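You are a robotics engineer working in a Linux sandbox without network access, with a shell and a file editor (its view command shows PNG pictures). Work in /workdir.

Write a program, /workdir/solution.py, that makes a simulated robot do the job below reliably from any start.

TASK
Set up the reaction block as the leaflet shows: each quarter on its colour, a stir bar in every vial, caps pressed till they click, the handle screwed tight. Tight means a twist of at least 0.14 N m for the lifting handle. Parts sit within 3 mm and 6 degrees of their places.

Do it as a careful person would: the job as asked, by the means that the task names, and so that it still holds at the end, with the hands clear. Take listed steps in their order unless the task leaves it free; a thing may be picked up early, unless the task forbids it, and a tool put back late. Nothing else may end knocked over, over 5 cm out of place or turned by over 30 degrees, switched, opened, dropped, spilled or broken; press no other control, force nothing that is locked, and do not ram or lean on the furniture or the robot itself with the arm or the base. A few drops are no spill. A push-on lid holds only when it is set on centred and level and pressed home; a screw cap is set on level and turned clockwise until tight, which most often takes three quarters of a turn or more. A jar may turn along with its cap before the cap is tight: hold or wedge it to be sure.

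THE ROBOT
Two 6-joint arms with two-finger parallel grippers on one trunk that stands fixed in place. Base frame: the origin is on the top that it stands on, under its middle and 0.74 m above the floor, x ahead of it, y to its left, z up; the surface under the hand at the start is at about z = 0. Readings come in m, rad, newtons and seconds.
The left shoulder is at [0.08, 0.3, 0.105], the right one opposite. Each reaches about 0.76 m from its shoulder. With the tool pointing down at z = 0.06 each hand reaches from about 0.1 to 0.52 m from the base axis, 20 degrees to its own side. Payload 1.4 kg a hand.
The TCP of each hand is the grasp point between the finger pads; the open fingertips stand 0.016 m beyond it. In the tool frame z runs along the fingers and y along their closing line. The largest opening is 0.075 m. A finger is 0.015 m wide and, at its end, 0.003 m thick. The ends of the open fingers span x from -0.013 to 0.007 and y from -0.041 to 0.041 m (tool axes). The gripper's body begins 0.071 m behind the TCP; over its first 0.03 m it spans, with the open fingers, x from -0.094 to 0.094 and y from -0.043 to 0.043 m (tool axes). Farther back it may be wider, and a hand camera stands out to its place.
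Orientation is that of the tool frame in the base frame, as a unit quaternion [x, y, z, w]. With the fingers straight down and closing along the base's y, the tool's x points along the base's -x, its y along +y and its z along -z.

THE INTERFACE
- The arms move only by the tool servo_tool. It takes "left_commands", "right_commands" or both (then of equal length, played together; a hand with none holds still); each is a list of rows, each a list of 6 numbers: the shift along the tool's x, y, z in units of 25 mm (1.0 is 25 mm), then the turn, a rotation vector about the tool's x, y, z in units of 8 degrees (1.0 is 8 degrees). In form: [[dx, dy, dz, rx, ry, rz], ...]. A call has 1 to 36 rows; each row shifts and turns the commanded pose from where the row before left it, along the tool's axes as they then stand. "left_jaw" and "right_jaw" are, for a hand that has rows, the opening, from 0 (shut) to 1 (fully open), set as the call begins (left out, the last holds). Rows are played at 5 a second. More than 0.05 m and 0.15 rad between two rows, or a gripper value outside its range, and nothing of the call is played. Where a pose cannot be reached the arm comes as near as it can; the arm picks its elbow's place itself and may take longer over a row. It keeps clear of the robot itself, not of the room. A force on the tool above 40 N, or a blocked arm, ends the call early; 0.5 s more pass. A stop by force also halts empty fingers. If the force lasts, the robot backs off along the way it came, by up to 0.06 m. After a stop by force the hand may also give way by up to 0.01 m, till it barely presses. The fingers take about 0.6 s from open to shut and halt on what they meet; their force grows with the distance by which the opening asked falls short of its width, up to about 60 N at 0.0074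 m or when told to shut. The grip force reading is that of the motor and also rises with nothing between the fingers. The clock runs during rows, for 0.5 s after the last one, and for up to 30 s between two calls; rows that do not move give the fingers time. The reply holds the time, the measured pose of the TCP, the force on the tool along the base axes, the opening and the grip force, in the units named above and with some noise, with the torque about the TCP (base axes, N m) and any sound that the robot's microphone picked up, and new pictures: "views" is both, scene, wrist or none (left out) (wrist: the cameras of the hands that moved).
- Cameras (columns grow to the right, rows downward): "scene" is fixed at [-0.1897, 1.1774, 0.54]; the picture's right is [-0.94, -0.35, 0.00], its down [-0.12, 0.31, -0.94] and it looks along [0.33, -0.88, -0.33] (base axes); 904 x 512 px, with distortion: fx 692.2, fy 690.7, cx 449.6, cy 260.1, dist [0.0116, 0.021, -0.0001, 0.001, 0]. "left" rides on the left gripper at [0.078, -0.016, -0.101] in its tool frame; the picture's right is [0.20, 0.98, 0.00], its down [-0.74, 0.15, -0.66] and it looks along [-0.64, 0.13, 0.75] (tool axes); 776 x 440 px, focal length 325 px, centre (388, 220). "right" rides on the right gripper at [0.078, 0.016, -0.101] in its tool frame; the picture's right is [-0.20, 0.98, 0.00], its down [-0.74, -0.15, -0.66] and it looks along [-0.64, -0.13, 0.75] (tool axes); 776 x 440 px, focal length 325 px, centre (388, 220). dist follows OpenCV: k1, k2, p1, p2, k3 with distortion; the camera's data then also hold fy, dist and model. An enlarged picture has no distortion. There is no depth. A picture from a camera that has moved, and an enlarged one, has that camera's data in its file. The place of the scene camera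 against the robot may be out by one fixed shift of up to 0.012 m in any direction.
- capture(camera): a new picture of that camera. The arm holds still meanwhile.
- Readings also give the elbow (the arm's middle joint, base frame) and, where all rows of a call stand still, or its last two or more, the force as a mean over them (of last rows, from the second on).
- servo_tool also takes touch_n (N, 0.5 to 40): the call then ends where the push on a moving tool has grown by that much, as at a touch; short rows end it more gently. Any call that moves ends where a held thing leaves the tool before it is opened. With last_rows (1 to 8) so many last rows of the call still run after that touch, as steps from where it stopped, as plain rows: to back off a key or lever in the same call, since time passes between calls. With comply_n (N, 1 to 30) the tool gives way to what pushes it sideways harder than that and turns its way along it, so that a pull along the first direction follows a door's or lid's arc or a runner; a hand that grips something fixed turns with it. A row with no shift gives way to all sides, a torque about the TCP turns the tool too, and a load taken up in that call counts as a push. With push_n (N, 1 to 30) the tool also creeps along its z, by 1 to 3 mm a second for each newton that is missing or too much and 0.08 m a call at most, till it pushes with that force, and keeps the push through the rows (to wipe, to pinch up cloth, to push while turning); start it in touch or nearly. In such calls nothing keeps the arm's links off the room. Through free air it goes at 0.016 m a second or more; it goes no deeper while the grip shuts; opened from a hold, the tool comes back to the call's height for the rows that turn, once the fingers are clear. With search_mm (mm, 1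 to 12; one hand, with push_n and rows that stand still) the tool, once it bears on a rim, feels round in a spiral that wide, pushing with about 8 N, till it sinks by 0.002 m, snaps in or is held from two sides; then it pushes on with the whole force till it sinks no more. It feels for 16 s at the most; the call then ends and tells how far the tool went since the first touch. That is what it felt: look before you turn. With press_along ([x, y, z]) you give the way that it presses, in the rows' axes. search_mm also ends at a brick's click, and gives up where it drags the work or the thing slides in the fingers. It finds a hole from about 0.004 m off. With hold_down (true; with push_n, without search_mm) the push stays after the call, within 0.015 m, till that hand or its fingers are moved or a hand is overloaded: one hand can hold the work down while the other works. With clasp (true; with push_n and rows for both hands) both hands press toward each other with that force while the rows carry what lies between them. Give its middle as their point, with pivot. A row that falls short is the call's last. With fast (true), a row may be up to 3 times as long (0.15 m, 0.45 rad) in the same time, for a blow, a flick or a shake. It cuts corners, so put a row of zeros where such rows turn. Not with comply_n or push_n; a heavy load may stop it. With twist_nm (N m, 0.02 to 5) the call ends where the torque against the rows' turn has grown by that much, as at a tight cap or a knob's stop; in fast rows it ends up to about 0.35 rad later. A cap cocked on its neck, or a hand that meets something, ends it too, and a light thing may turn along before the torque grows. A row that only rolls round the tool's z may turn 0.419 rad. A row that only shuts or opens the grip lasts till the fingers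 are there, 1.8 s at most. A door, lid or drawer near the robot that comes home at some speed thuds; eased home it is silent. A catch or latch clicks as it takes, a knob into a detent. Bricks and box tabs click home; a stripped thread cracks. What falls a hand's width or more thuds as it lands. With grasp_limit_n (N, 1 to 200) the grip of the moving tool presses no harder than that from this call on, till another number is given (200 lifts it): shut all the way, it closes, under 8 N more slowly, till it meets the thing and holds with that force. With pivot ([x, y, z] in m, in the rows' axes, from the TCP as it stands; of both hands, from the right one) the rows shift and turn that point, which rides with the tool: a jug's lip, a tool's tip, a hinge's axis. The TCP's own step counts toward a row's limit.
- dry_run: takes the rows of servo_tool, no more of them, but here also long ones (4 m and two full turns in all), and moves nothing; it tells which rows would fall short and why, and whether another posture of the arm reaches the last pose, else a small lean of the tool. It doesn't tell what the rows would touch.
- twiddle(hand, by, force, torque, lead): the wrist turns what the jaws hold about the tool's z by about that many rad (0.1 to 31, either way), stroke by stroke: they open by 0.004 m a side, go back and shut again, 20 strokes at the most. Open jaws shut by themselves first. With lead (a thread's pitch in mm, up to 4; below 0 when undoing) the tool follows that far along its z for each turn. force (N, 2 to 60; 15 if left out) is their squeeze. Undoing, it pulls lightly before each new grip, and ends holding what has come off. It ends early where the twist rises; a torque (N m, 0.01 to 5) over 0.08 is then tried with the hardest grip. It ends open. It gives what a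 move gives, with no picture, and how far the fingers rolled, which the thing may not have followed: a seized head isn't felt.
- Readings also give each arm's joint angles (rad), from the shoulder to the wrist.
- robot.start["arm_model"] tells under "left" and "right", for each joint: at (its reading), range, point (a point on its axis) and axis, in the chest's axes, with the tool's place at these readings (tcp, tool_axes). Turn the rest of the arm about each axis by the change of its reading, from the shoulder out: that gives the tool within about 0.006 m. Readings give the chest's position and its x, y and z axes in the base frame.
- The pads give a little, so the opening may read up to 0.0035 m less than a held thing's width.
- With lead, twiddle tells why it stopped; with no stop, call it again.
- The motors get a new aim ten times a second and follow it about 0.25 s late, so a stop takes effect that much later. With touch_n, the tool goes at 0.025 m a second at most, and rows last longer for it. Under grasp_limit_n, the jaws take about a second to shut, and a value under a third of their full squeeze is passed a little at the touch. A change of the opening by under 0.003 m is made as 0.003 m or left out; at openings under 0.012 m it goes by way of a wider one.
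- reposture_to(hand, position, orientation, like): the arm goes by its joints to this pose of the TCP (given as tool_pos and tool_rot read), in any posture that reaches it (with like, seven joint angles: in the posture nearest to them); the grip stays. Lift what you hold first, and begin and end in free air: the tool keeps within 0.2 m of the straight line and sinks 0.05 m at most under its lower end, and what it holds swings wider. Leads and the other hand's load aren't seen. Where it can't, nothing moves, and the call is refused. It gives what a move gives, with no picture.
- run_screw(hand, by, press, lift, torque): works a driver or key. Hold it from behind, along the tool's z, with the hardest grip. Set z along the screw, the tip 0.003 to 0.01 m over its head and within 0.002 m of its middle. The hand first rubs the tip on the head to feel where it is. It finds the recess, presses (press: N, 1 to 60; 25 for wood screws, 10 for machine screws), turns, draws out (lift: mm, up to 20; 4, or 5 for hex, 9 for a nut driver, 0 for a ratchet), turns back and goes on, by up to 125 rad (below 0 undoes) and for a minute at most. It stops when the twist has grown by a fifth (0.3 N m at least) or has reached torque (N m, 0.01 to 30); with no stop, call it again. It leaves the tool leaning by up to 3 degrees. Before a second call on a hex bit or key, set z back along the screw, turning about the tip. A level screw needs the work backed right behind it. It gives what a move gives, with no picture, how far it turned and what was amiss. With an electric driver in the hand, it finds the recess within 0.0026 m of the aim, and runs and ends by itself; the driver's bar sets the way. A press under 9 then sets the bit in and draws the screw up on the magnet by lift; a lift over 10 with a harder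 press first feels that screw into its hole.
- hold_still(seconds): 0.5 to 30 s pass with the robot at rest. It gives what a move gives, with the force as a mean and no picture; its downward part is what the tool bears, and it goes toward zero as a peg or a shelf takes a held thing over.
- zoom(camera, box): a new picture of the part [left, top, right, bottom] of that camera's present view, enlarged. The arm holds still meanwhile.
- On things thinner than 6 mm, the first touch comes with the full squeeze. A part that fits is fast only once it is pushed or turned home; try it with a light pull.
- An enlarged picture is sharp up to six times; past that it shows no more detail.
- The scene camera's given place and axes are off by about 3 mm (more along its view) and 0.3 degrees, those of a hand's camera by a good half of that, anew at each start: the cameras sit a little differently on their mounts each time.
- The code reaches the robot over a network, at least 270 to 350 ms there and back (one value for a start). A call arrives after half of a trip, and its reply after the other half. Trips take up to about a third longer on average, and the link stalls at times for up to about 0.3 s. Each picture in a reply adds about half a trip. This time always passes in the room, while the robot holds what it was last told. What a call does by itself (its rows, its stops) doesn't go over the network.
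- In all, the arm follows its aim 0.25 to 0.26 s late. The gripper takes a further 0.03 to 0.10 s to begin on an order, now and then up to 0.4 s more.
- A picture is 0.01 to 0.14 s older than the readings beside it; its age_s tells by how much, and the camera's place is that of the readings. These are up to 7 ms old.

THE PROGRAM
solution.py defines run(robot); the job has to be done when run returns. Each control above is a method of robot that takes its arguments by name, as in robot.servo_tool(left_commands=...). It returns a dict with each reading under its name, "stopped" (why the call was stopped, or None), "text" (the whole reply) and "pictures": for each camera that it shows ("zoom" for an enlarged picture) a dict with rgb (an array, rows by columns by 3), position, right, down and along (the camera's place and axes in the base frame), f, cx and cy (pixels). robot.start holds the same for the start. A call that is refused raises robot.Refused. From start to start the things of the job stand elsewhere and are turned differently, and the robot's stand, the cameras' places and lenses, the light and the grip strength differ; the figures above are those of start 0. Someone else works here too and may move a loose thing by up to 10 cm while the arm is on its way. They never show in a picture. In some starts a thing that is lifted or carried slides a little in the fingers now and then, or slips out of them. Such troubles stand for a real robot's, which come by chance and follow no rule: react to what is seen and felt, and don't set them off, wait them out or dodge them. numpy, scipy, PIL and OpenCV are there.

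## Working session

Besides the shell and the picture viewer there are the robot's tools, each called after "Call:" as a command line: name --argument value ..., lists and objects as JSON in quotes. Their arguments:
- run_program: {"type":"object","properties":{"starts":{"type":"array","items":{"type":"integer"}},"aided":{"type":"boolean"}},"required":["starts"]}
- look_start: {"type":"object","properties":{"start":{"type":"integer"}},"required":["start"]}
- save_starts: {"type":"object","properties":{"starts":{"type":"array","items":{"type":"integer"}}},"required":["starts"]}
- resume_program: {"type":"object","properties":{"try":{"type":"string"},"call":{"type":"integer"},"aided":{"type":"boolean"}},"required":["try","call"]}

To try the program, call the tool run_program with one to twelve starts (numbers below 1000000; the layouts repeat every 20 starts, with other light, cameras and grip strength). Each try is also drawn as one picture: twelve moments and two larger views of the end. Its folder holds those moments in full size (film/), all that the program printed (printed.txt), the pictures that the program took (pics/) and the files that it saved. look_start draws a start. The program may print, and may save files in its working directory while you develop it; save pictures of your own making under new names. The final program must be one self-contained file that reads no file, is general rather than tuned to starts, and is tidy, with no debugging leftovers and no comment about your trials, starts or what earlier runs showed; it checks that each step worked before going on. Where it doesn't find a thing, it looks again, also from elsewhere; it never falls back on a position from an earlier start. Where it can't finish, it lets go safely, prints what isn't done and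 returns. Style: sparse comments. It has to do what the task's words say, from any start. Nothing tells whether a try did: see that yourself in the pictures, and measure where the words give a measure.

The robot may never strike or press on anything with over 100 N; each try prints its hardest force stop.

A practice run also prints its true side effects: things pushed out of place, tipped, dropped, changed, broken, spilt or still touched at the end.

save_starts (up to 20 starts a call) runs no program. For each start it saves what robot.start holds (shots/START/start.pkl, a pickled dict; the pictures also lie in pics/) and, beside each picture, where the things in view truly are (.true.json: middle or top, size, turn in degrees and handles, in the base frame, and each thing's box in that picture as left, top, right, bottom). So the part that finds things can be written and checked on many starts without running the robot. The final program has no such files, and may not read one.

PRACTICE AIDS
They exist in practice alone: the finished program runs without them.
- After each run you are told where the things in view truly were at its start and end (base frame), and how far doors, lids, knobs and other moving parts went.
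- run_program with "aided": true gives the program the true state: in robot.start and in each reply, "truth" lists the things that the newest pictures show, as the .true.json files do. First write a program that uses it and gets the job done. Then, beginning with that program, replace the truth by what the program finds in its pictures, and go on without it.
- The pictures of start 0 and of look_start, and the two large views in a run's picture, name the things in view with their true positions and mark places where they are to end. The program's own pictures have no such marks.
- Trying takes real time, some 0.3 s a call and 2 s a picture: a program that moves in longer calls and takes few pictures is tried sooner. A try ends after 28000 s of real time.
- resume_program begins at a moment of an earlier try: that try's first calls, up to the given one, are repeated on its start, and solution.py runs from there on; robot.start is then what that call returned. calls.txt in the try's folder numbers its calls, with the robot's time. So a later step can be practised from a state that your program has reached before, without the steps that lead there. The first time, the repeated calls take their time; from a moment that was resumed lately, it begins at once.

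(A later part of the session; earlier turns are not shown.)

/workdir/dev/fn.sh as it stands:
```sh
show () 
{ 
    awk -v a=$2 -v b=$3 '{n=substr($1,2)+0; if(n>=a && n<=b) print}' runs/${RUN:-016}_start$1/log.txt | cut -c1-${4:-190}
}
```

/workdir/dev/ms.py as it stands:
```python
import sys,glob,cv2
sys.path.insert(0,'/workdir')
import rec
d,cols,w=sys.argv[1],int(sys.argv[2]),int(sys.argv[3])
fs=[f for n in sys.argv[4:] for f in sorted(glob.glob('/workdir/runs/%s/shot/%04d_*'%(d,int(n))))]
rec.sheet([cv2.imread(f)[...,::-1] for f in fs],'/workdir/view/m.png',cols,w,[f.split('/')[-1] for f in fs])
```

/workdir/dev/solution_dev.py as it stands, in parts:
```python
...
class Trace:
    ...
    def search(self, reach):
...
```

Call:
run_program --starts '[110,120,121,123,124,126,127,128,141,143,146,148]'

```text
start 110: the program ran to its end; ended at 1212 s after 542 calls; force stops 0; side effects: none; picture: runs/026_start110/film.png
truly, at the start (base frame, m): round stirrer middle [0.316, 0.174, 0.059], turned -88.0 degrees; insulating ring middle [0.422, 0.523, 0.02], turned 77.0 degrees; red quarter block middle [0.45, 0.35, 0.023], turned -90.0 degrees; glass vial middle [0.549, -0.11, 0.013], turned 93.0 degrees; yellow quarter block middle [0.251, 0.556, 0.023], turned 35.0 degrees; glass vial middle [0.41, -0.272, 0.031], turned 76.0 degrees; green quarter block middle [0.29, 0.34, 0.023], turned -90.0 degrees; glass vial middle [0.197, -0.208, 0.013], turned 86.0 degrees; blue quarter block middle [0.285, 0.435, 0.023], turned -90.0 degrees; glass vial middle [0.477, -0.014, 0.037], turned 31.0 degrees; temperature probe middle [0.364, 0.309, 0.056], turned -90.0 degrees; vial cap middle [0.341, -0.043, 0.012], turned 6.0 degrees; vial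 cap middle [0.411, -0.138, 0.012], turned 178.0 degrees; vial cap middle [0.292, -0.277, 0.006], turned -84.0 degrees; lifting handle middle [0.365, 0.38, 0.043], turned -90.0 degrees; red hose middle [0.43, -0.338, 0.01]
truly, at the end (base frame, m): round stirrer middle [0.316, 0.174, 0.059], turned -88.0 degrees; insulating ring middle [0.338, 0.175, 0.08], turned 21.0 degrees; red quarter block middle [0.37, 0.143, 0.089], turned -88.0 degrees; glass vial middle [0.312, 0.148, 0.108], turned 154.0 degrees; short stir bar middle [0.362, 0.144, 0.086], turned -75.0 degrees; yellow quarter block middle [0.37, 0.207, 0.089], turned 1.0 degrees; glass vial middle [0.313, 0.2, 0.108], turned 91.0 degrees; green quarter block middle [0.307, 0.205, 0.089], turned 92.0 degrees; glass vial middle [0.365, 0.148, 0.108], turned 82.0 degrees; blue quarter block middle [0.307, 0.142, 0.089], turned -178.0 degrees; glass vial middle [0.364, 0.201, 0.108], turned 47.0 degrees; short stir bar middle [0.366, 0.154, 0.084], turned -16.0 degrees; temperature probe middle [0.364, 0.309, 0.056], turned -90.0 degrees; vial cap middle [0.33, 0.045, 0.012], turned 98.0 degrees; vial cap middle [0.341, -0.043, 0.012], turned 6.0 degrees; vial cap middle [0.411, -0.138, 0.012], turned 178.0 degrees
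Stopped: a part was not found. Not done: stir bars, caps, temperature probe.

start 120: the program ran to its end; ended at 1373 s after 626 calls; force stops 0; side effects: none; picture: runs/026_start120/film.png
truly, at the start (base frame, m): round stirrer middle [0.219, 0.023, 0.059], turned -89.0 degrees; insulating ring middle [0.378, 0.38, 0.019], turned 174.0 degrees; red quarter block middle [0.366, 0.207, 0.023], turned -11.0 degrees; glass vial middle [0.391, -0.124, 0.037], turned -117.0 degrees; yellow quarter block middle [0.186, 0.416, 0.023], turned -96.0 degrees; glass vial middle [0.199, -0.431, 0.031], turned -9.0 degrees; green quarter block middle [0.19, 0.19, 0.023], turned -90.0 degrees; glass vial middle [0.291, -0.43, 0.031], turned 143.0 degrees; short stir bar middle [0.185, -0.275, 0.018], turned -90.0 degrees; blue quarter block middle [0.243, 0.304, 0.023], turned -95.0 degrees; glass vial middle [0.232, -0.351, 0.037], turned -89.0 degrees; short stir bar middle [0.185, -0.345, 0.018], turned -90.0 degrees; temperature probe middle [0.264, 0.159, 0.056], turned -90.0 degrees; vial cap middle [0.297, -0.257, 0.012], turned -103.0 degrees; lifting handle middle [0.265, 0.23, 0.043], turned -90.0 degrees; block board middle [0.27, 0.28, 0.018], turned -90.0 degrees
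truly, at the end (base frame, m): round stirrer middle [0.219, 0.023, 0.059], turned -89.0 degrees; insulating ring middle [0.242, 0.023, 0.08], turned 106.0 degrees; red quarter block middle [0.273, -0.009, 0.089], turned -89.0 degrees; glass vial middle [0.267, 0.051, 0.108], turned 117.0 degrees; yellow quarter block middle [0.272, 0.056, 0.089], turned 1.0 degrees; glass vial middle [0.214, 0.049, 0.108], turned -61.0 degrees; short stir bar middle [0.217, -0.003, 0.084], turned -39.0 degrees; green quarter block middle [0.209, 0.054, 0.089], turned 90.0 degrees; glass vial middle [0.217, -0.004, 0.108], turned -139.0 degrees; blue quarter block middle [0.211, -0.009, 0.089], turned -179.0 degrees; glass vial middle [0.268, -0.003, 0.108], turned -24.0 degrees; short stir bar middle [0.268, -0.002, 0.084], turned -156.0 degrees; temperature probe middle [0.253, -0.029, 0.127], turned -84.0 degrees; vial cap middle [0.268, -0.003, 0.137], turned -166.0 degrees; vial cap middle [0.214, 0.049, 0.137], turned 146.0 degrees; vial cap middle [0.217, -0.004, 0.137], turned 39.0 degrees

start 121: the program ran to its end; ended at 1645 s after 771 calls; force stops 0; side effects: none; picture: runs/026_start121/film.png
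truly, at the start (base frame, m): round stirrer middle [0.326, 0.12, 0.059], turned -90.0 degrees; insulating ring middle [0.418, 0.448, 0.02], turned -90.0 degrees; red quarter block middle [0.46, 0.307, 0.023], turned 116.0 degrees; glass vial middle [0.419, -0.029, 0.037], turned -57.0 degrees; short stir bar middle [0.285, -0.035, 0.018], turned -90.0 degrees; yellow quarter block middle [0.252, 0.521, 0.023], turned 159.0 degrees; short stir bar middle [0.285, -0.105, 0.018], turned -90.0 degrees; green quarter block middle [0.225, 0.25, 0.021], turned -170.0 degrees; glass vial middle [0.199, -0.128, 0.013], turned -86.0 degrees; blue quarter block middle [0.251, 0.374, 0.023], turned 15.0 degrees; glass vial middle [0.489, -0.195, 0.037], turned 44.0 degrees; temperature probe middle [0.364, 0.26, 0.056], turned -90.0 degrees; vial cap middle [0.348, -0.001, 0.012], turned 7.0 degrees; vial cap middle [0.354, -0.303, 0.009], turned -133.0 degrees; vial cap middle [0.29, -0.293, 0.011], turned -73.0 degrees; vial cap middle [0.421, -0.245, 0.012], turned 130.0 degrees
truly, at the end (base frame, m): round stirrer middle [0.325, 0.12, 0.059], turned -90.0 degrees; insulating ring middle [0.348, 0.12, 0.08], turned -140.0 degrees; red quarter block middle [0.379, 0.089, 0.089], turned -90.0 degrees; glass vial middle [0.374, 0.146, 0.108], turned -162.0 degrees; yellow quarter block middle [0.379, 0.152, 0.089], turned 0.0 degrees; glass vial middle [0.321, 0.146, 0.108], turned 152.0 degrees; green quarter block middle [0.317, 0.152, 0.089], turned 90.0 degrees; glass vial middle [0.321, 0.093, 0.108], turned 49.0 degrees; blue quarter block middle [0.316, 0.088, 0.089], turned 180.0 degrees; glass vial middle [0.373, 0.094, 0.108], turned 78.0 degrees; temperature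 probe middle [0.359, 0.069, 0.127], turned -85.0 degrees; vial cap middle [0.374, 0.146, 0.137], turned -119.0 degrees; vial cap middle [0.321, 0.093, 0.137], turned -71.0 degrees; vial cap middle [0.373, 0.094, 0.137], turned 68.0 degrees; vial cap middle [0.321, 0.146, 0.137], turned 152.0 degrees; lifting handle middle [0.348, 0.12, 0.143], turned 23.0 degrees

start 123: the program ran to its end; ended at 1474 s after 670 calls; force stops 0; side effects: none; picture: runs/026_start123/film.png
truly, at the start (base frame, m): round stirrer middle [0.267, 0.069, 0.059], turned -91.0 degrees; insulating ring middle [0.38, 0.422, 0.02], turned -23.0 degrees; red quarter block middle [0.4, 0.25, 0.023], turned -90.0 degrees; short stir bar middle [0.236, -0.079, 0.018], turned -91.0 degrees; yellow quarter block middle [0.235, 0.43, 0.023], turned -90.0 degrees; glass vial middle [0.281, -0.324, 0.037], turned 167.0 degrees; short stir bar middle [0.234, -0.149, 0.018], turned -91.0 degrees; green quarter block middle [0.24, 0.24, 0.023], turned -90.0 degrees; glass vial middle [0.429, -0.375, 0.013], turned 1.0 degrees; short stir bar middle [0.233, -0.219, 0.018], turned -91.0 degrees; blue quarter block middle [0.235, 0.335, 0.023], turned -90.0 degrees; glass vial middle [0.307, -0.138, 0.037], turned 18.0 degrees; short stir bar middle [0.231, -0.289, 0.018], turned -91.0 degrees; vial cap middle [0.347, -0.073, 0.012], turned 50.0 degrees; vial cap middle [0.267, -0.275, 0.012], turned 78.0 degrees; vial cap middle [0.433, -0.199, 0.012], turned -128.0 degrees
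truly, at the end (base frame, m): round stirrer middle [0.267, 0.069, 0.059], turned -91.0 degrees; insulating ring middle [0.29, 0.068, 0.08], turned -91.0 degrees; red quarter block middle [0.321, 0.037, 0.089], turned -91.0 degrees; glass vial middle [0.317, 0.043, 0.108], turned -55.0 degrees; yellow quarter block middle [0.321, 0.1, 0.089], turned -1.0 degrees; glass vial middle [0.265, 0.095, 0.108], turned 96.0 degrees; green quarter block middle [0.259, 0.101, 0.089], turned 90.0 degrees; glass vial middle [0.264, 0.043, 0.108], turned 173.0 degrees; blue quarter block middle [0.258, 0.038, 0.089], turned 179.0 degrees; glass vial middle [0.315, 0.094, 0.108], turned -84.0 degrees; temperature probe middle [0.299, 0.016, 0.127], turned -76.0 degrees; vial cap middle [0.315, 0.094, 0.137], turned -74.0 degrees; vial cap middle [0.264, 0.043, 0.137], turned 134.0 degrees; vial cap middle [0.317, 0.043, 0.137], turned -12.0 degrees; vial cap middle [0.265, 0.095, 0.137], turned -39.0 degrees; lifting handle middle [0.29, 0.069, 0.143], turned -87.0 degrees

start 124: the program ran to its end; ended at 1443 s after 697 calls; force stops 0; side effects: none; picture: runs/026_start124/film.png
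truly, at the start (base frame, m): round stirrer middle [0.329, 0.02, 0.059], turned -90.0 degrees; insulating ring middle [0.428, 0.385, 0.02], turned -85.0 degrees; red quarter block middle [0.471, 0.212, 0.023], turned 9.0 degrees; glass vial middle [0.55, -0.282, 0.013], turned 83.0 degrees; short stir bar middle [0.285, -0.135, 0.018], turned -90.0 degrees; yellow quarter block middle [0.256, 0.428, 0.023], turned -141.0 degrees; glass vial middle [0.387, -0.346, 0.037], turned 53.0 degrees; short stir bar middle [0.285, -0.205, 0.018], turned -90.0 degrees; glass vial middle [0.481, -0.324, 0.037], turned -95.0 degrees; short stir bar middle [0.285, -0.275, 0.018], turned -90.0 degrees; blue quarter block middle [0.282, 0.326, 0.023], turned -50.0 degrees; glass vial middle [0.499, -0.416, 0.031], turned -143.0 degrees; short stir bar middle [0.285, -0.345, 0.018], turned -90.0 degrees; temperature probe middle [0.373, 0.156, 0.056], turned -90.0 degrees; vial cap middle [0.353, -0.112, 0.012], turned 140.0 degrees; vial cap middle [0.415, -0.24, 0.012], turned -148.0 degrees
truly, at the end (base frame, m): round stirrer middle [0.33, 0.02, 0.059], turned -90.0 degrees; insulating ring middle [0.352, 0.021, 0.08], turned -134.0 degrees; red quarter block middle [0.383, -0.013, 0.089], turned -90.0 degrees; glass vial middle [0.324, -0.006, 0.108], turned 105.0 degrees; short stir bar middle [0.378, 0.045, 0.084], turned 168.0 degrees; yellow quarter block middle [0.384, 0.051, 0.089], turned -1.0 degrees; glass vial middle [0.378, 0.045, 0.108], turned -160.0 degrees; short stir bar middle [0.378, -0.008, 0.084], turned 5.0 degrees; green quarter block middle [0.32, 0.051, 0.089], turned 90.0 degrees; glass vial middle [0.325, 0.046, 0.108], turned -28.0 degrees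; short stir bar middle [0.329, 0.044, 0.084], turned 88.0 degrees; blue quarter block middle [0.319, -0.012, 0.089], turned 179.0 degrees; glass vial middle [0.378, -0.008, 0.108], turned 42.0 degrees; short stir bar middle [0.323, -0.008, 0.084], turned -42.0 degrees; temperature probe middle [0.359, -0.033, 0.127], turned -92.0 degrees; vial cap middle [0.378, 0.045, 0.137], turned 26.0 degrees

start 126: the program ran to its end; ended at 1300 s after 601 calls; force stops 0; side effects: none; picture: runs/026_start126/film.png
truly, at the start (base frame, m): round stirrer middle [0.311, 0.081, 0.059], turned -88.0 degrees; insulating ring middle [0.472, 0.438, 0.019], turned 61.0 degrees; red quarter block middle [0.45, 0.25, 0.023], turned -90.0 degrees; glass vial middle [0.458, -0.066, 0.037], turned -88.0 degrees; short stir bar middle [0.288, -0.073, 0.018], turned -88.0 degrees; yellow quarter block middle [0.285, 0.43, 0.023], turned -90.0 degrees; glass vial middle [0.26, -0.284, 0.037], turned -40.0 degrees; short stir bar middle [0.291, -0.143, 0.018], turned -88.0 degrees; green quarter block middle [0.29, 0.24, 0.023], turned -90.0 degrees; short stir bar middle [0.294, -0.213, 0.018], turned -88.0 degrees; blue quarter block middle [0.285, 0.335, 0.023], turned -90.0 degrees; glass vial middle [0.391, -0.266, 0.037], turned 121.0 degrees; short stir bar middle [0.297, -0.283, 0.018], turned -88.0 degrees; temperature probe middle [0.364, 0.209, 0.056], turned -90.0 degrees; vial cap middle [0.355, -0.07, 0.012], turned 137.0 degrees; vial cap middle [0.39, -0.151, 0.012], turned 91.0 degrees
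truly, at the end (base frame, m): round stirrer middle [0.311, 0.081, 0.059], turned -88.0 degrees; insulating ring middle [0.333, 0.081, 0.08], turned 12.0 degrees; red quarter block middle [0.366, 0.051, 0.089], turned -88.0 degrees; glass vial middle [0.359, 0.109, 0.108], turned -163.0 degrees; short stir bar middle [0.359, 0.109, 0.084], turned 177.0 degrees; yellow quarter block middle [0.364, 0.115, 0.089], turned 2.0 degrees; glass vial middle [0.361, 0.057, 0.108], turned 136.0 degrees; short stir bar middle [0.307, 0.108, 0.084], turned -132.0 degrees; green quarter block middle [0.3, 0.112, 0.089], turned 92.0 degrees; glass vial middle [0.306, 0.108, 0.108], turned -111.0 degrees; short stir bar middle [0.362, 0.054, 0.084], turned 4.0 degrees; blue quarter block middle [0.303, 0.05, 0.089], turned -178.0 degrees; glass vial middle [0.308, 0.055, 0.108], turned 166.0 degrees; short stir bar middle [0.31, 0.057, 0.084], turned 28.0 degrees; temperature probe middle [0.346, 0.031, 0.127], turned -77.0 degrees; vial cap middle [0.359, 0.109, 0.137], turned 23.0 degrees

start 127: the program ran to its end; ended at 1373 s after 631 calls; force stops 0; side effects: none; picture: runs/026_start127/film.png
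truly, at the start (base frame, m): round stirrer middle [0.31, 0.121, 0.059], turned -98.0 degrees; insulating ring middle [0.463, 0.47, 0.02], turned 156.0 degrees; red quarter block middle [0.45, 0.303, 0.023], turned 52.0 degrees; glass vial middle [0.445, -0.034, 0.037], turned -90.0 degrees; short stir bar middle [0.275, -0.034, 0.018], turned -90.0 degrees; yellow quarter block middle [0.242, 0.499, 0.023], turned 166.0 degrees; glass vial middle [0.404, -0.128, 0.037], turned -169.0 degrees; short stir bar middle [0.276, -0.104, 0.018], turned -90.0 degrees; green quarter block middle [0.29, 0.29, 0.023], turned -90.0 degrees; glass vial middle [0.448, -0.317, 0.031], turned 3.0 degrees; short stir bar middle [0.276, -0.174, 0.018], turned -90.0 degrees; blue quarter block middle [0.248, 0.387, 0.023], turned -145.0 degrees; glass vial middle [0.358, -0.152, 0.037], turned 78.0 degrees; short stir bar middle [0.276, -0.244, 0.018], turned -90.0 degrees; temperature probe middle [0.364, 0.259, 0.056], turned -90.0 degrees; vial cap middle [0.372, -0.021, 0.012], turned 34.0 degrees
truly, at the end (base frame, m): round stirrer middle [0.31, 0.121, 0.059], turned -98.0 degrees; insulating ring middle [0.331, 0.118, 0.08], turned 96.0 degrees; red quarter block middle [0.359, 0.083, 0.089], turned -99.0 degrees; glass vial middle [0.362, 0.141, 0.108], turned 156.0 degrees; short stir bar middle [0.309, 0.149, 0.084], turned -146.0 degrees; yellow quarter block middle [0.368, 0.146, 0.089], turned -8.0 degrees; glass vial middle [0.302, 0.096, 0.108], turned -165.0 degrees; short stir bar middle [0.363, 0.141, 0.084], turned -172.0 degrees; green quarter block middle [0.305, 0.154, 0.089], turned 82.0 degrees; glass vial middle [0.354, 0.088, 0.108], turned -164.0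 degrees; short stir bar middle [0.356, 0.091, 0.084], turned -78.0 degrees; blue quarter block middle [0.297, 0.091, 0.089], turned 172.0 degrees; glass vial middle [0.309, 0.148, 0.108], turned 92.0 degrees; short stir bar middle [0.301, 0.095, 0.084], turned -55.0 degrees; temperature probe middle [0.333, 0.066, 0.127], turned -95.0 degrees; vial cap middle [0.362, 0.141, 0.137], turned -71.0 degrees

start 128: the program ran to its end; ended at 1273 s after 590 calls; force stops 0; side effects: none; picture: runs/026_start128/film.png
truly, at the start (base frame, m): round stirrer middle [0.321, 0.116, 0.059], turned -87.0 degrees; insulating ring middle [0.408, 0.531, 0.02], turned 89.0 degrees; red quarter block middle [0.431, 0.307, 0.023], turned 85.0 degrees; glass vial middle [0.498, -0.03, 0.037], turned -98.0 degrees; yellow quarter block middle [0.237, 0.511, 0.023], turned 11.0 degrees; glass vial middle [0.486, -0.091, 0.037], turned 115.0 degrees; green quarter block middle [0.29, 0.29, 0.023], turned -90.0 degrees; glass vial middle [0.254, -0.331, 0.031], turned 158.0 degrees; blue quarter block middle [0.285, 0.385, 0.023], turned -90.0 degrees; glass vial middle [0.319, -0.284, 0.037], turned 115.0 degrees; temperature probe middle [0.364, 0.259, 0.056], turned -90.0 degrees; vial cap middle [0.462, -0.32, 0.006], turned 52.0 degrees; vial cap middle [0.375, -0.187, 0.012], turned -146.0 degrees; vial cap middle [0.389, -0.298, 0.01], turned -162.0 degrees; lifting handle middle [0.365, 0.33, 0.043], turned -90.0 degrees; block board middle [0.37, 0.38, 0.018], turned -90.0 degrees
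truly, at the end (base frame, m): round stirrer middle [0.321, 0.116, 0.059], turned -87.0 degrees; insulating ring middle [0.343, 0.117, 0.08], turned 20.0 degrees; red quarter block middle [0.376, 0.088, 0.089], turned -87.0 degrees; glass vial middle [0.316, 0.142, 0.108], turned -108.0 degrees; short stir bar middle [0.317, 0.141, 0.084], turned -134.0 degrees; yellow quarter block middle [0.373, 0.15, 0.089], turned 4.0 degrees; glass vial middle [0.369, 0.144, 0.108], turned 52.0 degrees; short stir bar middle [0.371, 0.145, 0.084], turned -173.0 degrees; green quarter block middle [0.31, 0.147, 0.089], turned 92.0 degrees; glass vial middle [0.371, 0.092, 0.108], turned -144.0 degrees; short stir bar middle [0.32, 0.09, 0.084], turned -38.0 degrees; blue quarter block middle [0.314, 0.083, 0.089], turned -176.0 degrees; glass vial middle [0.32, 0.088, 0.108], turned 161.0 degrees; short stir bar middle [0.37, 0.088, 0.084], turned -167.0 degrees; temperature probe middle [0.357, 0.066, 0.127], turned -82.0 degrees; vial cap middle [0.369, 0.144, 0.137], turned -53.0 degrees

start 141: the program ran to its end; ended at 1328 s after 597 calls; force stops 0; side effects: none; picture: runs/026_start141/film.png
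truly, at the start (base frame, m): round stirrer middle [0.326, 0.12, 0.059], turned -90.0 degrees; insulating ring middle [0.418, 0.448, 0.02], turned -90.0 degrees; red quarter block middle [0.46, 0.307, 0.023], turned 116.0 degrees; glass vial middle [0.419, -0.029, 0.037], turned -57.0 degrees; short stir bar middle [0.285, -0.035, 0.018], turned -90.0 degrees; yellow quarter block middle [0.252, 0.521, 0.023], turned 159.0 degrees; glass vial middle [0.245, -0.225, 0.037], turned 119.0 degrees; short stir bar middle [0.285, -0.105, 0.018], turned -90.0 degrees; green quarter block middle [0.225, 0.25, 0.021], turned -170.0 degrees; glass vial middle [0.199, -0.128, 0.013], turned -86.0 degrees; blue quarter block middle [0.251, 0.374, 0.023], turned 15.0 degrees; glass vial middle [0.489, -0.195, 0.037], turned 44.0 degrees; short stir bar middle [0.285, -0.245, 0.018], turned -90.0 degrees; temperature probe middle [0.364, 0.26, 0.056], turned -90.0 degrees; vial cap middle [0.348, -0.001, 0.012], turned 7.0 degrees; vial cap middle [0.354, -0.303, 0.009], turned -133.0 degrees
truly, at the end (base frame, m): round stirrer middle [0.326, 0.12, 0.059], turned -90.0 degrees; insulating ring middle [0.347, 0.12, 0.08], turned -140.0 degrees; red quarter block middle [0.379, 0.089, 0.089], turned -90.0 degrees; glass vial middle [0.375, 0.147, 0.108], turned -161.0 degrees; short stir bar middle [0.375, 0.093, 0.084], turned -136.0 degrees; yellow quarter block middle [0.38, 0.152, 0.089], turned 0.0 degrees; glass vial middle [0.322, 0.146, 0.108], turned 151.0 degrees; short stir bar middle [0.375, 0.148, 0.084], turned -172.0 degrees; green quarter block middle [0.316, 0.152, 0.089], turned 90.0 degrees; glass vial middle [0.323, 0.093, 0.108], turned 47.0 degrees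; short stir bar middle [0.318, 0.149, 0.084], turned -144.0 degrees; blue quarter block middle [0.317, 0.088, 0.089], turned 180.0 degrees; glass vial middle [0.374, 0.094, 0.108], turned -141.0 degrees; short stir bar middle [0.321, 0.092, 0.084], turned -45.0 degrees; temperature probe middle [0.359, 0.069, 0.127], turned -75.0 degrees; vial cap middle [0.375, 0.147, 0.137], turned -120.0 degrees

start 143: the program ran to its end; ended at 1572 s after 696 calls; force stops 0; side effects: none; picture: runs/026_start143/film.png
truly, at the start (base frame, m): round stirrer middle [0.267, 0.069, 0.059], turned -91.0 degrees; insulating ring middle [0.38, 0.422, 0.02], turned -23.0 degrees; red quarter block middle [0.4, 0.25, 0.023], turned -90.0 degrees; short stir bar middle [0.236, -0.079, 0.018], turned -91.0 degrees; yellow quarter block middle [0.235, 0.43, 0.023], turned -90.0 degrees; glass vial middle [0.281, -0.324, 0.037], turned 167.0 degrees; short stir bar middle [0.234, -0.149, 0.018], turned -91.0 degrees; green quarter block middle [0.24, 0.24, 0.023], turned -90.0 degrees; glass vial middle [0.429, -0.375, 0.013], turned 1.0 degrees; short stir bar middle [0.233, -0.219, 0.018], turned -91.0 degrees; blue quarter block middle [0.235, 0.335, 0.023], turned -90.0 degrees; glass vial middle [0.307, -0.138, 0.037], turned 18.0 degrees; short stir bar middle [0.231, -0.289, 0.018], turned -91.0 degrees; vial cap middle [0.347, -0.073, 0.012], turned 50.0 degrees; vial cap middle [0.267, -0.275, 0.012], turned 78.0 degrees; vial cap middle [0.433, -0.199, 0.012], turned -128.0 degrees
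truly, at the end (base frame, m): round stirrer middle [0.267, 0.069, 0.059], turned -91.0 degrees; insulating ring middle [0.291, 0.069, 0.08], turned -89.0 degrees; red quarter block middle [0.32, 0.037, 0.089], turned -91.0 degrees; glass vial middle [0.315, 0.042, 0.108], turned -62.0 degrees; short stir bar middle [0.316, 0.099, 0.084], turned 177.0 degrees; yellow quarter block middle [0.322, 0.1, 0.089], turned -1.0 degrees; glass vial middle [0.265, 0.096, 0.108], turned 94.0 degrees; green quarter block middle [0.259, 0.101, 0.089], turned 89.0 degrees; glass vial middle [0.263, 0.043, 0.108], turned 178.0 degrees; blue quarter block middle [0.258, 0.037, 0.089], turned 180.0 degrees; glass vial middle [0.316, 0.094, 0.108], turned -84.0 degrees; temperature probe middle [0.299, 0.016, 0.127], turned -75.0 degrees; vial cap middle [0.316, 0.094, 0.137], turned -74.0 degrees; vial cap middle [0.263, 0.043, 0.137], turned 120.0 degrees; vial cap middle [0.315, 0.042, 0.137], turned -22.0 degrees; vial cap middle [0.265, 0.096, 0.137], turned -37.0 degrees

start 146: the program ran to its end; ended at 1331 s after 647 calls; force stops 0; side effects: none; picture: runs/026_start146/film.png
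truly, at the start (base frame, m): round stirrer middle [0.311, 0.081, 0.059], turned -88.0 degrees; insulating ring middle [0.472, 0.438, 0.019], turned 61.0 degrees; red quarter block middle [0.45, 0.25, 0.023], turned -90.0 degrees; glass vial middle [0.458, -0.066, 0.037], turned -88.0 degrees; short stir bar middle [0.288, -0.073, 0.018], turned -88.0 degrees; yellow quarter block middle [0.285, 0.43, 0.023], turned -90.0 degrees; glass vial middle [0.26, -0.284, 0.037], turned -40.0 degrees; short stir bar middle [0.291, -0.143, 0.018], turned -88.0 degrees; green quarter block middle [0.29, 0.24, 0.023], turned -90.0 degrees; glass vial middle [0.253, -0.358, 0.031], turned -45.0 degrees; blue quarter block middle [0.285, 0.335, 0.023], turned -90.0 degrees; glass vial middle [0.391, -0.266, 0.037], turned 121.0 degrees; short stir bar middle [0.297, -0.283, 0.018], turned -88.0 degrees; temperature probe middle [0.364, 0.209, 0.056], turned -90.0 degrees; vial cap middle [0.355, -0.07, 0.012], turned 137.0 degrees; vial cap middle [0.39, -0.151, 0.012], turned 91.0 degrees
truly, at the end (base frame, m): round stirrer middle [0.311, 0.081, 0.059], turned -88.0 degrees; insulating ring middle [0.333, 0.082, 0.08], turned 12.0 degrees; red quarter block middle [0.365, 0.052, 0.089], turned -88.0 degrees; glass vial middle [0.358, 0.108, 0.108], turned -164.0 degrees; short stir bar middle [0.307, 0.107, 0.084], turned -128.0 degrees; yellow quarter block middle [0.363, 0.114, 0.089], turned 2.0 degrees; glass vial middle [0.359, 0.057, 0.108], turned 138.0 degrees; short stir bar middle [0.358, 0.102, 0.084], turned 174.0 degrees; green quarter block middle [0.301, 0.113, 0.089], turned 92.0 degrees; glass vial middle [0.306, 0.107, 0.108], turned -111.0 degrees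; short stir bar middle [0.359, 0.056, 0.084], turned 27.0 degrees; blue quarter block middle [0.303, 0.049, 0.089], turned -178.0 degrees; glass vial middle [0.308, 0.054, 0.108], turned 163.0 degrees; short stir bar middle [0.306, 0.053, 0.084], turned -40.0 degrees; temperature probe middle [0.346, 0.031, 0.127], turned -77.0 degrees; vial cap middle [0.358, 0.108, 0.137], turned 22.0 degrees

start 148: the program ran to its end; ended at 1293 s after 625 calls; force stops 0; side effects: none; picture: runs/026_start148/film.png
truly, at the start (base frame, m): round stirrer middle [0.321, 0.116, 0.059], turned -87.0 degrees; insulating ring middle [0.408, 0.531, 0.02], turned 89.0 degrees; red quarter block middle [0.431, 0.307, 0.023], turned 85.0 degrees; glass vial middle [0.498, -0.03, 0.037], turned -98.0 degrees; yellow quarter block middle [0.237, 0.511, 0.023], turned 11.0 degrees; glass vial middle [0.486, -0.091, 0.037], turned 115.0 degrees; green quarter block middle [0.29, 0.29, 0.023], turned -90.0 degrees; glass vial middle [0.254, -0.331, 0.031], turned 158.0 degrees; blue quarter block middle [0.285, 0.385, 0.023], turned -90.0 degrees; glass vial middle [0.319, -0.284, 0.037], turned 115.0 degrees; temperature probe middle [0.364, 0.259, 0.056], turned -90.0 degrees; vial cap middle [0.462, -0.32, 0.006], turned 52.0 degrees; vial cap middle [0.375, -0.187, 0.012], turned -146.0 degrees; vial cap middle [0.389, -0.298, 0.01], turned -162.0 degrees; lifting handle middle [0.365, 0.33, 0.043], turned -90.0 degrees; block board middle [0.37, 0.38, 0.018], turned -90.0 degrees
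truly, at the end (base frame, m): round stirrer middle [0.371, 0.136, 0.059], turned -87.0 degrees; insulating ring middle [0.393, 0.138, 0.08], turned 29.0 degrees; red quarter block middle [0.425, 0.107, 0.089], turned -87.0 degrees; glass vial middle [0.366, 0.163, 0.108], turned -101.0 degrees; short stir bar middle [0.365, 0.168, 0.088], turned -81.0 degrees; yellow quarter block middle [0.423, 0.171, 0.089], turned 3.0 degrees; glass vial middle [0.42, 0.112, 0.108], turned -171.0 degrees; short stir bar middle [0.417, 0.164, 0.084], turned -175.0 degrees; green quarter block middle [0.36, 0.168, 0.089], turned 93.0 degrees; glass vial middle [0.368, 0.11, 0.108], turned -116.0 degrees; short stir bar middle [0.42, 0.112, 0.084], turned 6.0 degrees; blue quarter block middle [0.363, 0.105, 0.089], turned -177.0 degrees; glass vial middle [0.418, 0.165, 0.108], turned 100.0 degrees; short stir bar middle [0.365, 0.106, 0.084], turned -28.0 degrees; temperature probe middle [0.406, 0.085, 0.127], turned -83.0 degrees; vial cap middle [0.418, 0.165, 0.137], turned -45.0 degrees
```

```bash
cd /workdir; grep -E "CHAOS|TROUBLE|LOST|seek|STOPPED|Hopeless:|follow" runs/026*/log.txt | grep -v "torque grew" | cut -c10-170; grep "found Bar" runs/026_start110/log.txt; source dev/fn.sh; RUN=026 show 110 380 545 170 | grep -vE "align|held 0 0|at grasp|line up"
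```

```text
start110/log.txt:[300 732 cpu65] STOPPED out of reach: row 6 (row 6: the arm would meet the robot's body; short by 0.003 m and 0.0 rad)
start110/log.txt:[301 733 cpu65] STOPPED out of reach: row 1 (row 1: the arm would meet the robot's body; short by 0.003 m and 0.017 rad)
start110/log.txt:[302 734 cpu65] STOPPED out of reach: row 1 (row 1: the arm would meet the robot's body; short by 0.003 m and 0.017 rad)
start110/log.txt:[303 735 cpu65] STOPPED out of reach: row 1 (row 1: the arm would meet the robot's body; short by 0.004 m and 0.017 rad)
start110/log.txt:[304 736 cpu65] STOPPED out of reach: row 1 (row 1: the arm would meet the robot's body; short by 0.003 m and 0.017 rad)
start110/log.txt:[451 1023 cpu97] seek 0 (array([0.292, 0.006, 0.016]), np.float64(0.12074589908950203), np.float64(0.77)) None
start110/log.txt:[451 1023 cpu97] TROUBLE a part did not come to rest in its seat
start110/log.txt:<run_path>.Hopeless: a part was not found
start120/log.txt:[117 273 cpu29] TROUBLE the part slid in the fingers
start120/log.txt:[185 391 cpu37] STOPPED stopped in row 6 (left hand): the held thing left the tool; the commanded pose is now the measured one
start120/log.txt:[185 391 cpu37] LOST Quarter [309.819 318.577  94.842]
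start120/log.txt:[190 400 cpu37] seek 0 None None
start120/log.txt:[192 403 cpu53] seek 1 (array([0.3  , 0.345, 0.023]), np.float64(0.44325909725563756), np.float64(0.83)) None
start121/log.txt:[61 167 cpu23] seek 0 (array([0.379, 0.444, 0.016]), np.float64(1.054897416122446), np.float64(0.98)) None
start121/log.txt:[61 167 cpu23] TROUBLE a part was not where it had been
start121/log.txt:[100 233 cpu27] TROUBLE the part slid in the fingers
start121/log.txt:[191 389 cpu37] STOPPED stopped in row 5 (left hand): the held thing left the tool; the commanded pose is now the measured one
start121/log.txt:[191 389 cpu37] LOST Quarter [231.585   8.86  126.648]
start121/log.txt:[196 396 cpu38] seek 0 None None
start121/log.txt:[198 399 cpu52] seek 1 (array([ 0.135, -0.042,  0.019]), np.float64(178.89894573638057), np.float64(0.67)) None
start121/log.txt:[237 510 cpu80] seek 0 (array([0.302, 0.431, 0.02 ]), np.float64(0.3947335418993084), np.float64(0.9)) None
start121/log.txt:[237 510 cpu80] TROUBLE a part was not where it had been
start121/log.txt:[577 1294 cpu144] TROUBLE the part slid in the fingers
start121/log.txt:[593 1321 cpu146] TROUBLE a part caught on its seat
start121/log.txt:[610 1349 cpu148] TROUBLE a part caught on its seat
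start121/log.txt:[624 1373 cpu150] TROUBLE a part caught on its seat
start121/log.txt:[626 1375 cpu151] TROUBLE a part did not go in
start121/log.txt:[639 1399 cpu155] follow holder [np.float64(0.79), np.float64(0.72)] [  1.06   -0.033   0.      0.581 -13.79   -0.552]
start121/log.txt:[639 1399 cpu155] TROUBLE the holder was not where it had been
start123/log.txt:[84 204 cpu26] seek 0 (array([0.37 , 0.322, 0.024]), np.float64(0.5326540028674566), np.float64(0.91)) None
start123/log.txt:[84 204 cpu26] TROUBLE a part was not where it had been
start123/log.txt:[327 796 cpu75] TROUBLE the part slid in the fingers
start123/log.txt:[337 815 cpu79] follow holder [np.float64(0.67), np.float64(0.59)] [-0.051  0.315  0.     1.663 -5.941  3.884]
start123/log.txt:[337 815 cpu79] TROUBLE the holder was not where it had been
start127/log.txt:[572 1269 cpu111] TROUBLE the grip failed
start128/log.txt:[506 1126 cpu102] TROUBLE a part had shifted
start141/log.txt:[404 951 cpu79] TROUBLE the grip failed
start141/log.txt:[406 958 cpu79] TROUBLE a part had shifted
start141/log.txt:[512 1172 cpu108] TROUBLE the place is out of reach with this grip
start143/log.txt:[64 177 cpu23] STOPPED stopped in row 6 (left hand): the held thing left the tool; the commanded pose is now the measured one
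start143/log.txt:[64 177 cpu23] LOST Ring [393.491 298.17  136.264]
start143/log.txt:[69 184 cpu24] seek 0 None None
start143/log.txt:[71 188 cpu27] seek 1 None None
start143/log.txt:[73 194 cpu31] seek 2 None None
start146/log.txt:[558 1180 cpu104] TROUBLE the grip failed
start148/log.txt:[128 279 cpu29] TROUBLE a part had shifted
start148/log.txt:[458 981 cpu80] seek 0 None None
start148/log.txt:[460 984 cpu80] seek 1 None None
start148/log.txt:[462 987 cpu81] seek 2 None None
[54 148 cpu22] found Bar [ 286.754 -200.771   16.679] 0.0496
[54 148 cpu22] found Bar [288.112 -61.579  17.561] 1.4238
[54 148 cpu22] found Bar [ 286.837 -131.124   17.825] 1.1444
[392 916 cpu89] bar over [-0.662 -0.157 -0.375]
[396 922 cpu90] floor points 293 1.5225
[396 922 cpu90] bar (np.float64(0.3754000663757324), np.float32(0.0)) None
[396 922 cpu91] PLAN Bar label 1.2977 left [288.112 -61.579  17.561] tilt 30.0  [322.464 192.003 149.991]
[398 930 cpu91] inspect Bar 0.8056 [ 5.465 -3.17   0.293 -5.445  0.209  2.393] TR [nan nan nan] tilt -1/2
[400 932 cpu91] inspect Bar 0.7714 [-0.339  0.135  0.503 11.917 -0.281  6.401] TR [nan nan nan] tilt -1/1
[403 938 cpu91] gap 0.0173 0.018
[416 958 cpu93] bar over [ 0.153  0.321 -0.35 ]
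[420 968 cpu94] floor points 293 1.3369
[420 968 cpu94] bar (np.float64(0.4447351455688473), np.float32(0.0)) None
[420 968 cpu94] PLAN Bar label 2.765 right [ 286.754 -200.771   16.679] tilt 45.0  [374.381 139.007 149.634]
[423 976 cpu95] inspect Bar 0.6921 [-2.124 -0.295  0.056 -8.982  0.288 11.023] TR [nan nan nan] tilt -1/1
[425 979 cpu95] inspect Bar 0.5814 [-0.129 -0.01   0.928 -4.554  0.041 -8.8  ] TR [nan nan nan] tilt -1/1
[429 987 cpu95] gap 0.0173 0.018
[444 1010 cpu96] bar over [ 0.087  0.038 -1.226]
[448 1019 cpu97] floor points 56 14.2895
[448 1019 cpu97] bar (np.float64(0.36356067657470703), np.float32(0.0)) None
[451 1023 cpu97] seek 0 (array([0.292, 0.006, 0.016]), np.float64(0.12074589908950203), np.float64(0.77)) None
[451 1023 cpu97] TROUBLE a part did not come to rest in its seat
[451 1023 cpu97] PLAN Bar label 1.9421 left [292.329   5.755  16.18 ] tilt 15.0  [374.193 139.181 149.636]
[454 1035 cpu98] inspect Bar 0.8611 [ 2.279  1.797 -0.077 -1.748 -0.002 -4.203] TR [nan nan nan] tilt -1/0
[456 1038 cpu98] inspect Bar 0.9167 [ 0.804 -0.692  0.347  1.499 -0.027  9.767] TR [nan nan nan] tilt -1/0
[459 1043 cpu98] gap 0.0175 0.018
[472 1061 cpu99] bar over [ 0.364 -0.228  0.843]
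[476 1070 cpu100] floor points 265 5.936
[476 1070 cpu100] bar (np.float64(0.6034481048583986), np.float32(0.0008952497)) None
[540 1206 cpu104] Traceback (most recent call last):
[542 1212 cpu104] DONE
```

```bash
cd /workdir; sed -n '/def viewpoints/,/def park/p' src/h_cell.py | head -90; python3 dev/ms.py 026_start110 2 700 448 451 476; grep -h "floor points" -A1 runs/0{17,18,20,23,24,26}_*/log.txt | python3 -c "
import sys,re
r=[];n=None
for l in sys.stdin:
    m=re.search(r'floor points (\d+) ([\d.]+)',l)
    if m: n=(int(m[1]),round(float(m[2])))
    m=re.search(r'bar \(?(?:np.float64\()?([\d.]+)',l)
    if m and 'floor' not in l: r.append(n+(round(float(m[1]),2),))
print(len(r),sorted(r)[:25]);print(sorted(r,key=lambda x:x[2])[:25])
"
```

```text
    def viewpoints(self, arm, target, distances, margin, floor=None, ahead=25 * DEG):
        """Joint angles at which the hand's camera has the target well in sight, and the camera's places."""
        ways = grid(np.arange(0, 56, 5) * DEG, np.array([-105, -80, -40, 0, 40, 80, 105]) * DEG, np.array([-18, 0, 18]) * DEG, distances)
        tools = aimed(arm.base, target, *ways.T[:3])
        sight = arm.mount[:3, 3] + ways[:, 3:] * [-np.sin(ahead), 0.1 * arm.side, np.cos(ahead)]
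        tools = shifted(tools, -np.einsum("nij,nj->ni", tools[:, :3, :3], sight))
        q, eyes = inverse(arm.base, tools), (tools @ arm.mount)[:, :3, 3]
        keep = (arm.leeway(q) > 0.02) & (unit(eyes - target)[:, 2] > 0.42)
        for gap in (0, OPEN):
            keep[keep] = self.clearance(arm, q[keep], gap, load_of(arm), floor=floor) >= margin
        return q[keep], eyes[keep]

    def look_down(self, arm, target, size, skip=()):
        """A picture of the target from as nearly straight above as the hand gets."""
        q, eyes = map(np.vstack, zip(*(self.viewpoints(arm, target, (0.19, 0.22, 0.26), 0.015, ahead=a * DEG) for a in (14, 21))))
        if not len(q):
            raise Trouble("no place to look from")
        cost = 3 * radius(unit(eyes - target)) + self.dimness(eyes, target + 0.04 * EZ, skip) + 0.08 * norm(q - arm.angles)
        self.travel(arm, q[cost.argmin()])
        return self.look(arm, target + barrel(size, [0 * EZ, 0.06 * EZ]))

    def survey(self, aside):
        self.views = []
        for arm in self.arms:
            for r, azimuth, *rest in SURVEY:
                with contextlib.suppress(Trouble):
                    self.travel(arm, stance(arm, r, azimuth + aside, *rest), OPEN)
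                    self.views.append(self.look(arm))

    def find_stirrer(self):
        for aside in (0, 14, -14):
            self.survey(aside)
            found = np.array([dots[0] for dots in map(find_dots, self.views) if dots])
            if len(found):
                break
        else:
            raise Trouble("the stirrer was not found")
        T = found[norm(found[:, None, :3, 3] - found[:, :3, 3]).sum(1).argmin()]
        self.stirrer = Part(Stirrer(), T, doubts(1e-7, 1e-7))
        self.parts.append(self.stirrer)

    def sight_holder(self, arm, sightings):
        """Measures the hand's camera against the holder from several postures. Tells whether these agree."""
        stirrer, tried, count = self.stirrer, [], 0
        while count < 5 and len(tried) < 10:
            middle = put(stirrer.T, EZ * FLOOR)
            q, eyes = self.viewpoints(arm, middle, (0.22, 0.26, 0.3), 0.025, 0.1 if count else 0.135)
            if not len(q):
                break
            novelty = norm((q[:, None] - np.reshape(tried, (-1, 6))) * [1, 2, 2, 1, 1, 0.5]).min(1, initial=9)
            steep = unit(eyes - middle)[:, 2]
            tried.append(q[(novelty + steep if count else np.minimum(novelty, 0.5) + steep - abs(q[:, 4:]).sum(1)).argmax()])
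            if self.route(arm, tried[-1], OPEN) is None:
                continue
            self.travel(arm, tried[-1])
            for points in [middle + barrel(0.075, [0 * EZ])][:count] + [None]:
                view = self.look(arm, points)
                if measure_camera(view, stirrer):
                    sightings.append(sighting(view, stirrer))
                    count += 1
                    misfit = calibrate(self.arms, stirrer, sightings)
                    log('cal', arm.name, stirrer.match, stirrer.points, misfit.max())
                    if misfit.max() > 9 and count > 1:
                        return False
                    break
        return count >= 3

    def learn_arms(self):
        for _ in range(4):
            sightings = []
            if all(self.sight_holder(arm, sightings) for arm in self.arms):
                break
            for arm in self.arms:
                arm.params = MODEL_USUAL.copy()
            if sightings:
                arm, joints, seen, _ = sightings[-1]
                T = arm.true_pose(joints) @ arm.lens @ inv(seen)
                self.stirrer.T = pose(put(T, FLOOR * EZ) * [1, 1, 0], about(2, yaw_of(T)))
        else:
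            raise Trouble("the holder could not be measured")
        for view in self.views:
            view.update()


254 [(48, 15, 0.0), (56, 14, 0.36), (64, 14, 0.37), (76, 13, 0.46), (84, 13, 0.41), (86, 13, 0.45), (87, 13, 0.41), (93, 13, 0.49), (94, 13, 0.39), (133, 11, 0.39), (142, 11, 0.5), (155, 10, 0.36), (165, 10, 0.54), (165, 10, 0.57), (167, 10, 0.13), (167, 10, 0.5), (171, 10, 0.55), (171, 10, 0.56), (175, 9, 0.43), (175, 9, 0.54), (178, 9, 0.45), (179, 9, 0.33), (180, 9, 0.57), (183, 9, 0.25), (190, 9, 0.45)]
[(48, 15, 0.0), (293, 1, 0.04), (212, 8, 0.07), (167, 10, 0.13), (244, 7, 0.16), (229, 7, 0.17), (183, 9, 0.25), (293, 1, 0.27), (293, 1, 0.28), (219, 8, 0.29), (293, 1, 0.29), (293, 1, 0.3), (279, 5, 0.32), (179, 9, 0.33), (293, 2, 0.33), (293, 1, 0.35), (155, 10, 0.36), (293, 2, 0.36), (293, 2, 0.36), (216, 8, 0.36), (56, 14, 0.36), (293, 0, 0.37), (293, 2, 0.37), (289, 5, 0.37), (64, 14, 0.37)]
```

View /workdir/view/m.png

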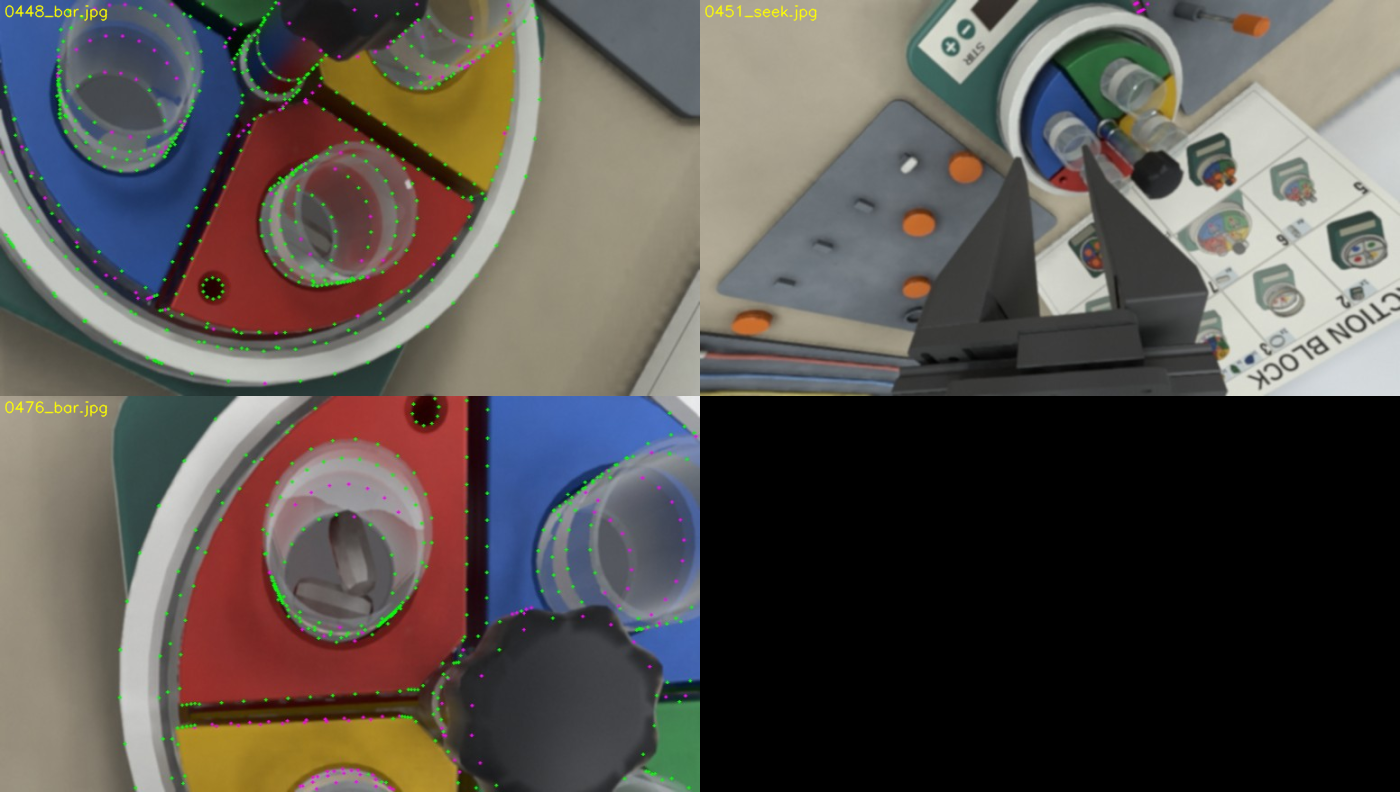

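```bash
cd /workdir; sed -n '/^class Job/,/def take/p' src/j_job.py; sed -n '/def travel/,/def viewpoints/p' src/h_cell.py; grep -E "\] bar \(np.float64\(0\.[01]" runs/0{17,18,20,23,24,26}_*/log.txt | cut -c1-150; for r in 017 018 020 023 024 026; do for d in runs/${r}_*; do n=$(grep -c "\] found" $d/log.txt); [ $n -ne 21 ] && echo "$d $n: $(grep '\] found' $d/log.txt | awk '{print $5}' | sort | uniq -c | tr -s ' \n' ' ')"; done; done
```

```text
class Job(Watch):
    def prepare(self):
        self.find_stirrer()
        self.learn_arms()
        self.parts.append(find_leaflet(self.views, self.stirrer) or Part(Leaflet(), pose(self.stirrer.T[:3, 3] + 0.14 * EX)))
        self.steps = leaflet_steps(self.stirrer)
        shapes = dict.fromkeys(seat.shape for seats in self.steps.values() for seat in seats)
        self.shapes = sorted(shapes, key=lambda shape: (shape.paint == "label", isinstance(shape, (Probe, Bar))))
        self.take_stock(self.views)
        self.level = level_map(self.views, [p for p in self.parts if p.shape.paint != "label" and p is not self.parts[1]])
        for part in self.parts:
            if isinstance(part.shape, (Probe, Handle)):
                self.fixtures.append(Part(Post(0.006, 0.03 if isinstance(part.shape, Probe) else 0.014), pose(part.T[:3, 3])))
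            if isinstance(part.shape, Bar):
                self.fixtures.append(Part(Saddle(), pose(part.middle * [1, 1, 0], about(2, yaw_of(part.T)))))
            log('found', type(part.shape).__name__, part.middle * 1e3, np.degrees(tilt_of(part.T)))
        self.ground = 0.012

    def take(self, part, move):
    def travel(self, arm, goal, jaw=None):
        self.move(arm, self.way(arm, goal, jaw), jaw)

    def park(self, arm):
        path = self.route(arm, stance(arm, *PARK), arm.gap)
        if path is None:
            raise Trouble("no clear way back")
        self.move(arm, path)

    def approach(self, arm, T, target, jaw=None):
        """Goes toward T, up to the last place at a safe distance that has the target in sight. Tells if there is one."""
        path = self.way(arm, inverse(arm.base, T), jaw)
        tools = forward(arm.base, path)
        Q = put(inv(tools @ arm.lens), target[None])[:, 0]
        seen = (abs(Q[:, 0]) < 0.9 * Q[:, 2]) & (Q[:, 1] > -0.55 * Q[:, 2]) & (Q[:, 1] < 0.15 * Q[:, 2])
        if jaw:
            x, y, z = np.linspace(arm.mount[:3, 3], put(inv(tools), target[None])[:, 0], 40).T
            seen &= ~((x < FINGER_EDGE + 0.006) & (abs(abs(y) - jaw / 2 - 0.004) < 0.012) & (z < 0.022)).any(1)
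        stops = np.flatnonzero(seen & (norm(tools[:, :3, 3] - T[:3, 3]) > 0.05) & (Q[:, 2] < 0.36))
        if len(stops):
            self.move(arm, path[:stops[-1] + 1], jaw)
        return len(stops) > 0

    def look(self, arm, points=None):
        """A picture from the hand, enlarged round the points if they are given."""
        if points is not None:
            f, cx, cy = arm.optics
            Q = put(inv(arm.tool @ arm.lens), points)
            uv, size = Q[:, :2] / np.maximum(Q[:, 2:], 0.01) * f + [cx, cy], 2 * np.array([cx, cy])
            low, high = np.clip(uv.min(0), 0, size), np.clip(uv.max(0), 0, size)
            span = size * max(((high - low) / size).max(), 0.2)
            if span[0] < 0.9 * size[0]:
                corner = np.clip((low + high - span) / 2, 0, size - span)
                box = [int(x) for x in np.r_[corner, corner + span]]
                return View(self.call("zoom", camera=arm.name, box=box)["pictures"]["zoom"], arm)
        return View(self.call("capture", camera=arm.name)["pictures"][arm.name], arm)

    def viewpoints(self, arm, target, distances, margin, floor=None, ahead=25 * DEG):
runs/023_start75/log.txt:[433 1010 cpu97] bar (np.float64(0.07378202438354542), np.float32(0.0)) ([0.244, 0.05, 0.084], 0)
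runs/023_start87/log.txt:[467 1054 cpu82] bar (np.float64(0.16769866943359357), np.float32(0.0)) ([0.353, 0.088, 0.084], 0)
runs/023_start87/log.txt:[492 1095 cpu85] bar (np.float64(0.16112007141113338), np.float32(0.0)) ([0.353, 0.088, 0.084], 0)
runs/024_start87/log.txt:[594 1292 cpu125] bar (np.float64(0.039199066162108664), np.float32(0.0)) ([0.356, 0.087, 0.084], 45)
runs/026_start148/log.txt:[455 977 cpu80] bar (np.float64(0.13003955841064396), np.float32(0.0)) None
runs/017_start58 20:  4 Bar 4 Cap 1 Handle 1 Leaflet 1 Probe 4 Quarter 1 Ring 1 Stirrer 3 Vial 
runs/018_start52 20:  4 Bar 4 Cap 1 Leaflet 1 Probe 4 Quarter 1 Ring 1 Stirrer 4 Vial 
runs/020_start55 20:  3 Bar 4 Cap 1 Handle 1 Leaflet 1 Probe 4 Quarter 1 Ring 1 Stirrer 4 Vial 
runs/020_start70 20:  3 Bar 4 Cap 1 Handle 1 Leaflet 1 Probe 4 Quarter 1 Ring 1 Stirrer 4 Vial 
runs/026_start110 20:  3 Bar 4 Cap 1 Handle 1 Leaflet 1 Probe 4 Quarter 1 Ring 1 Stirrer 4 Vial 
```

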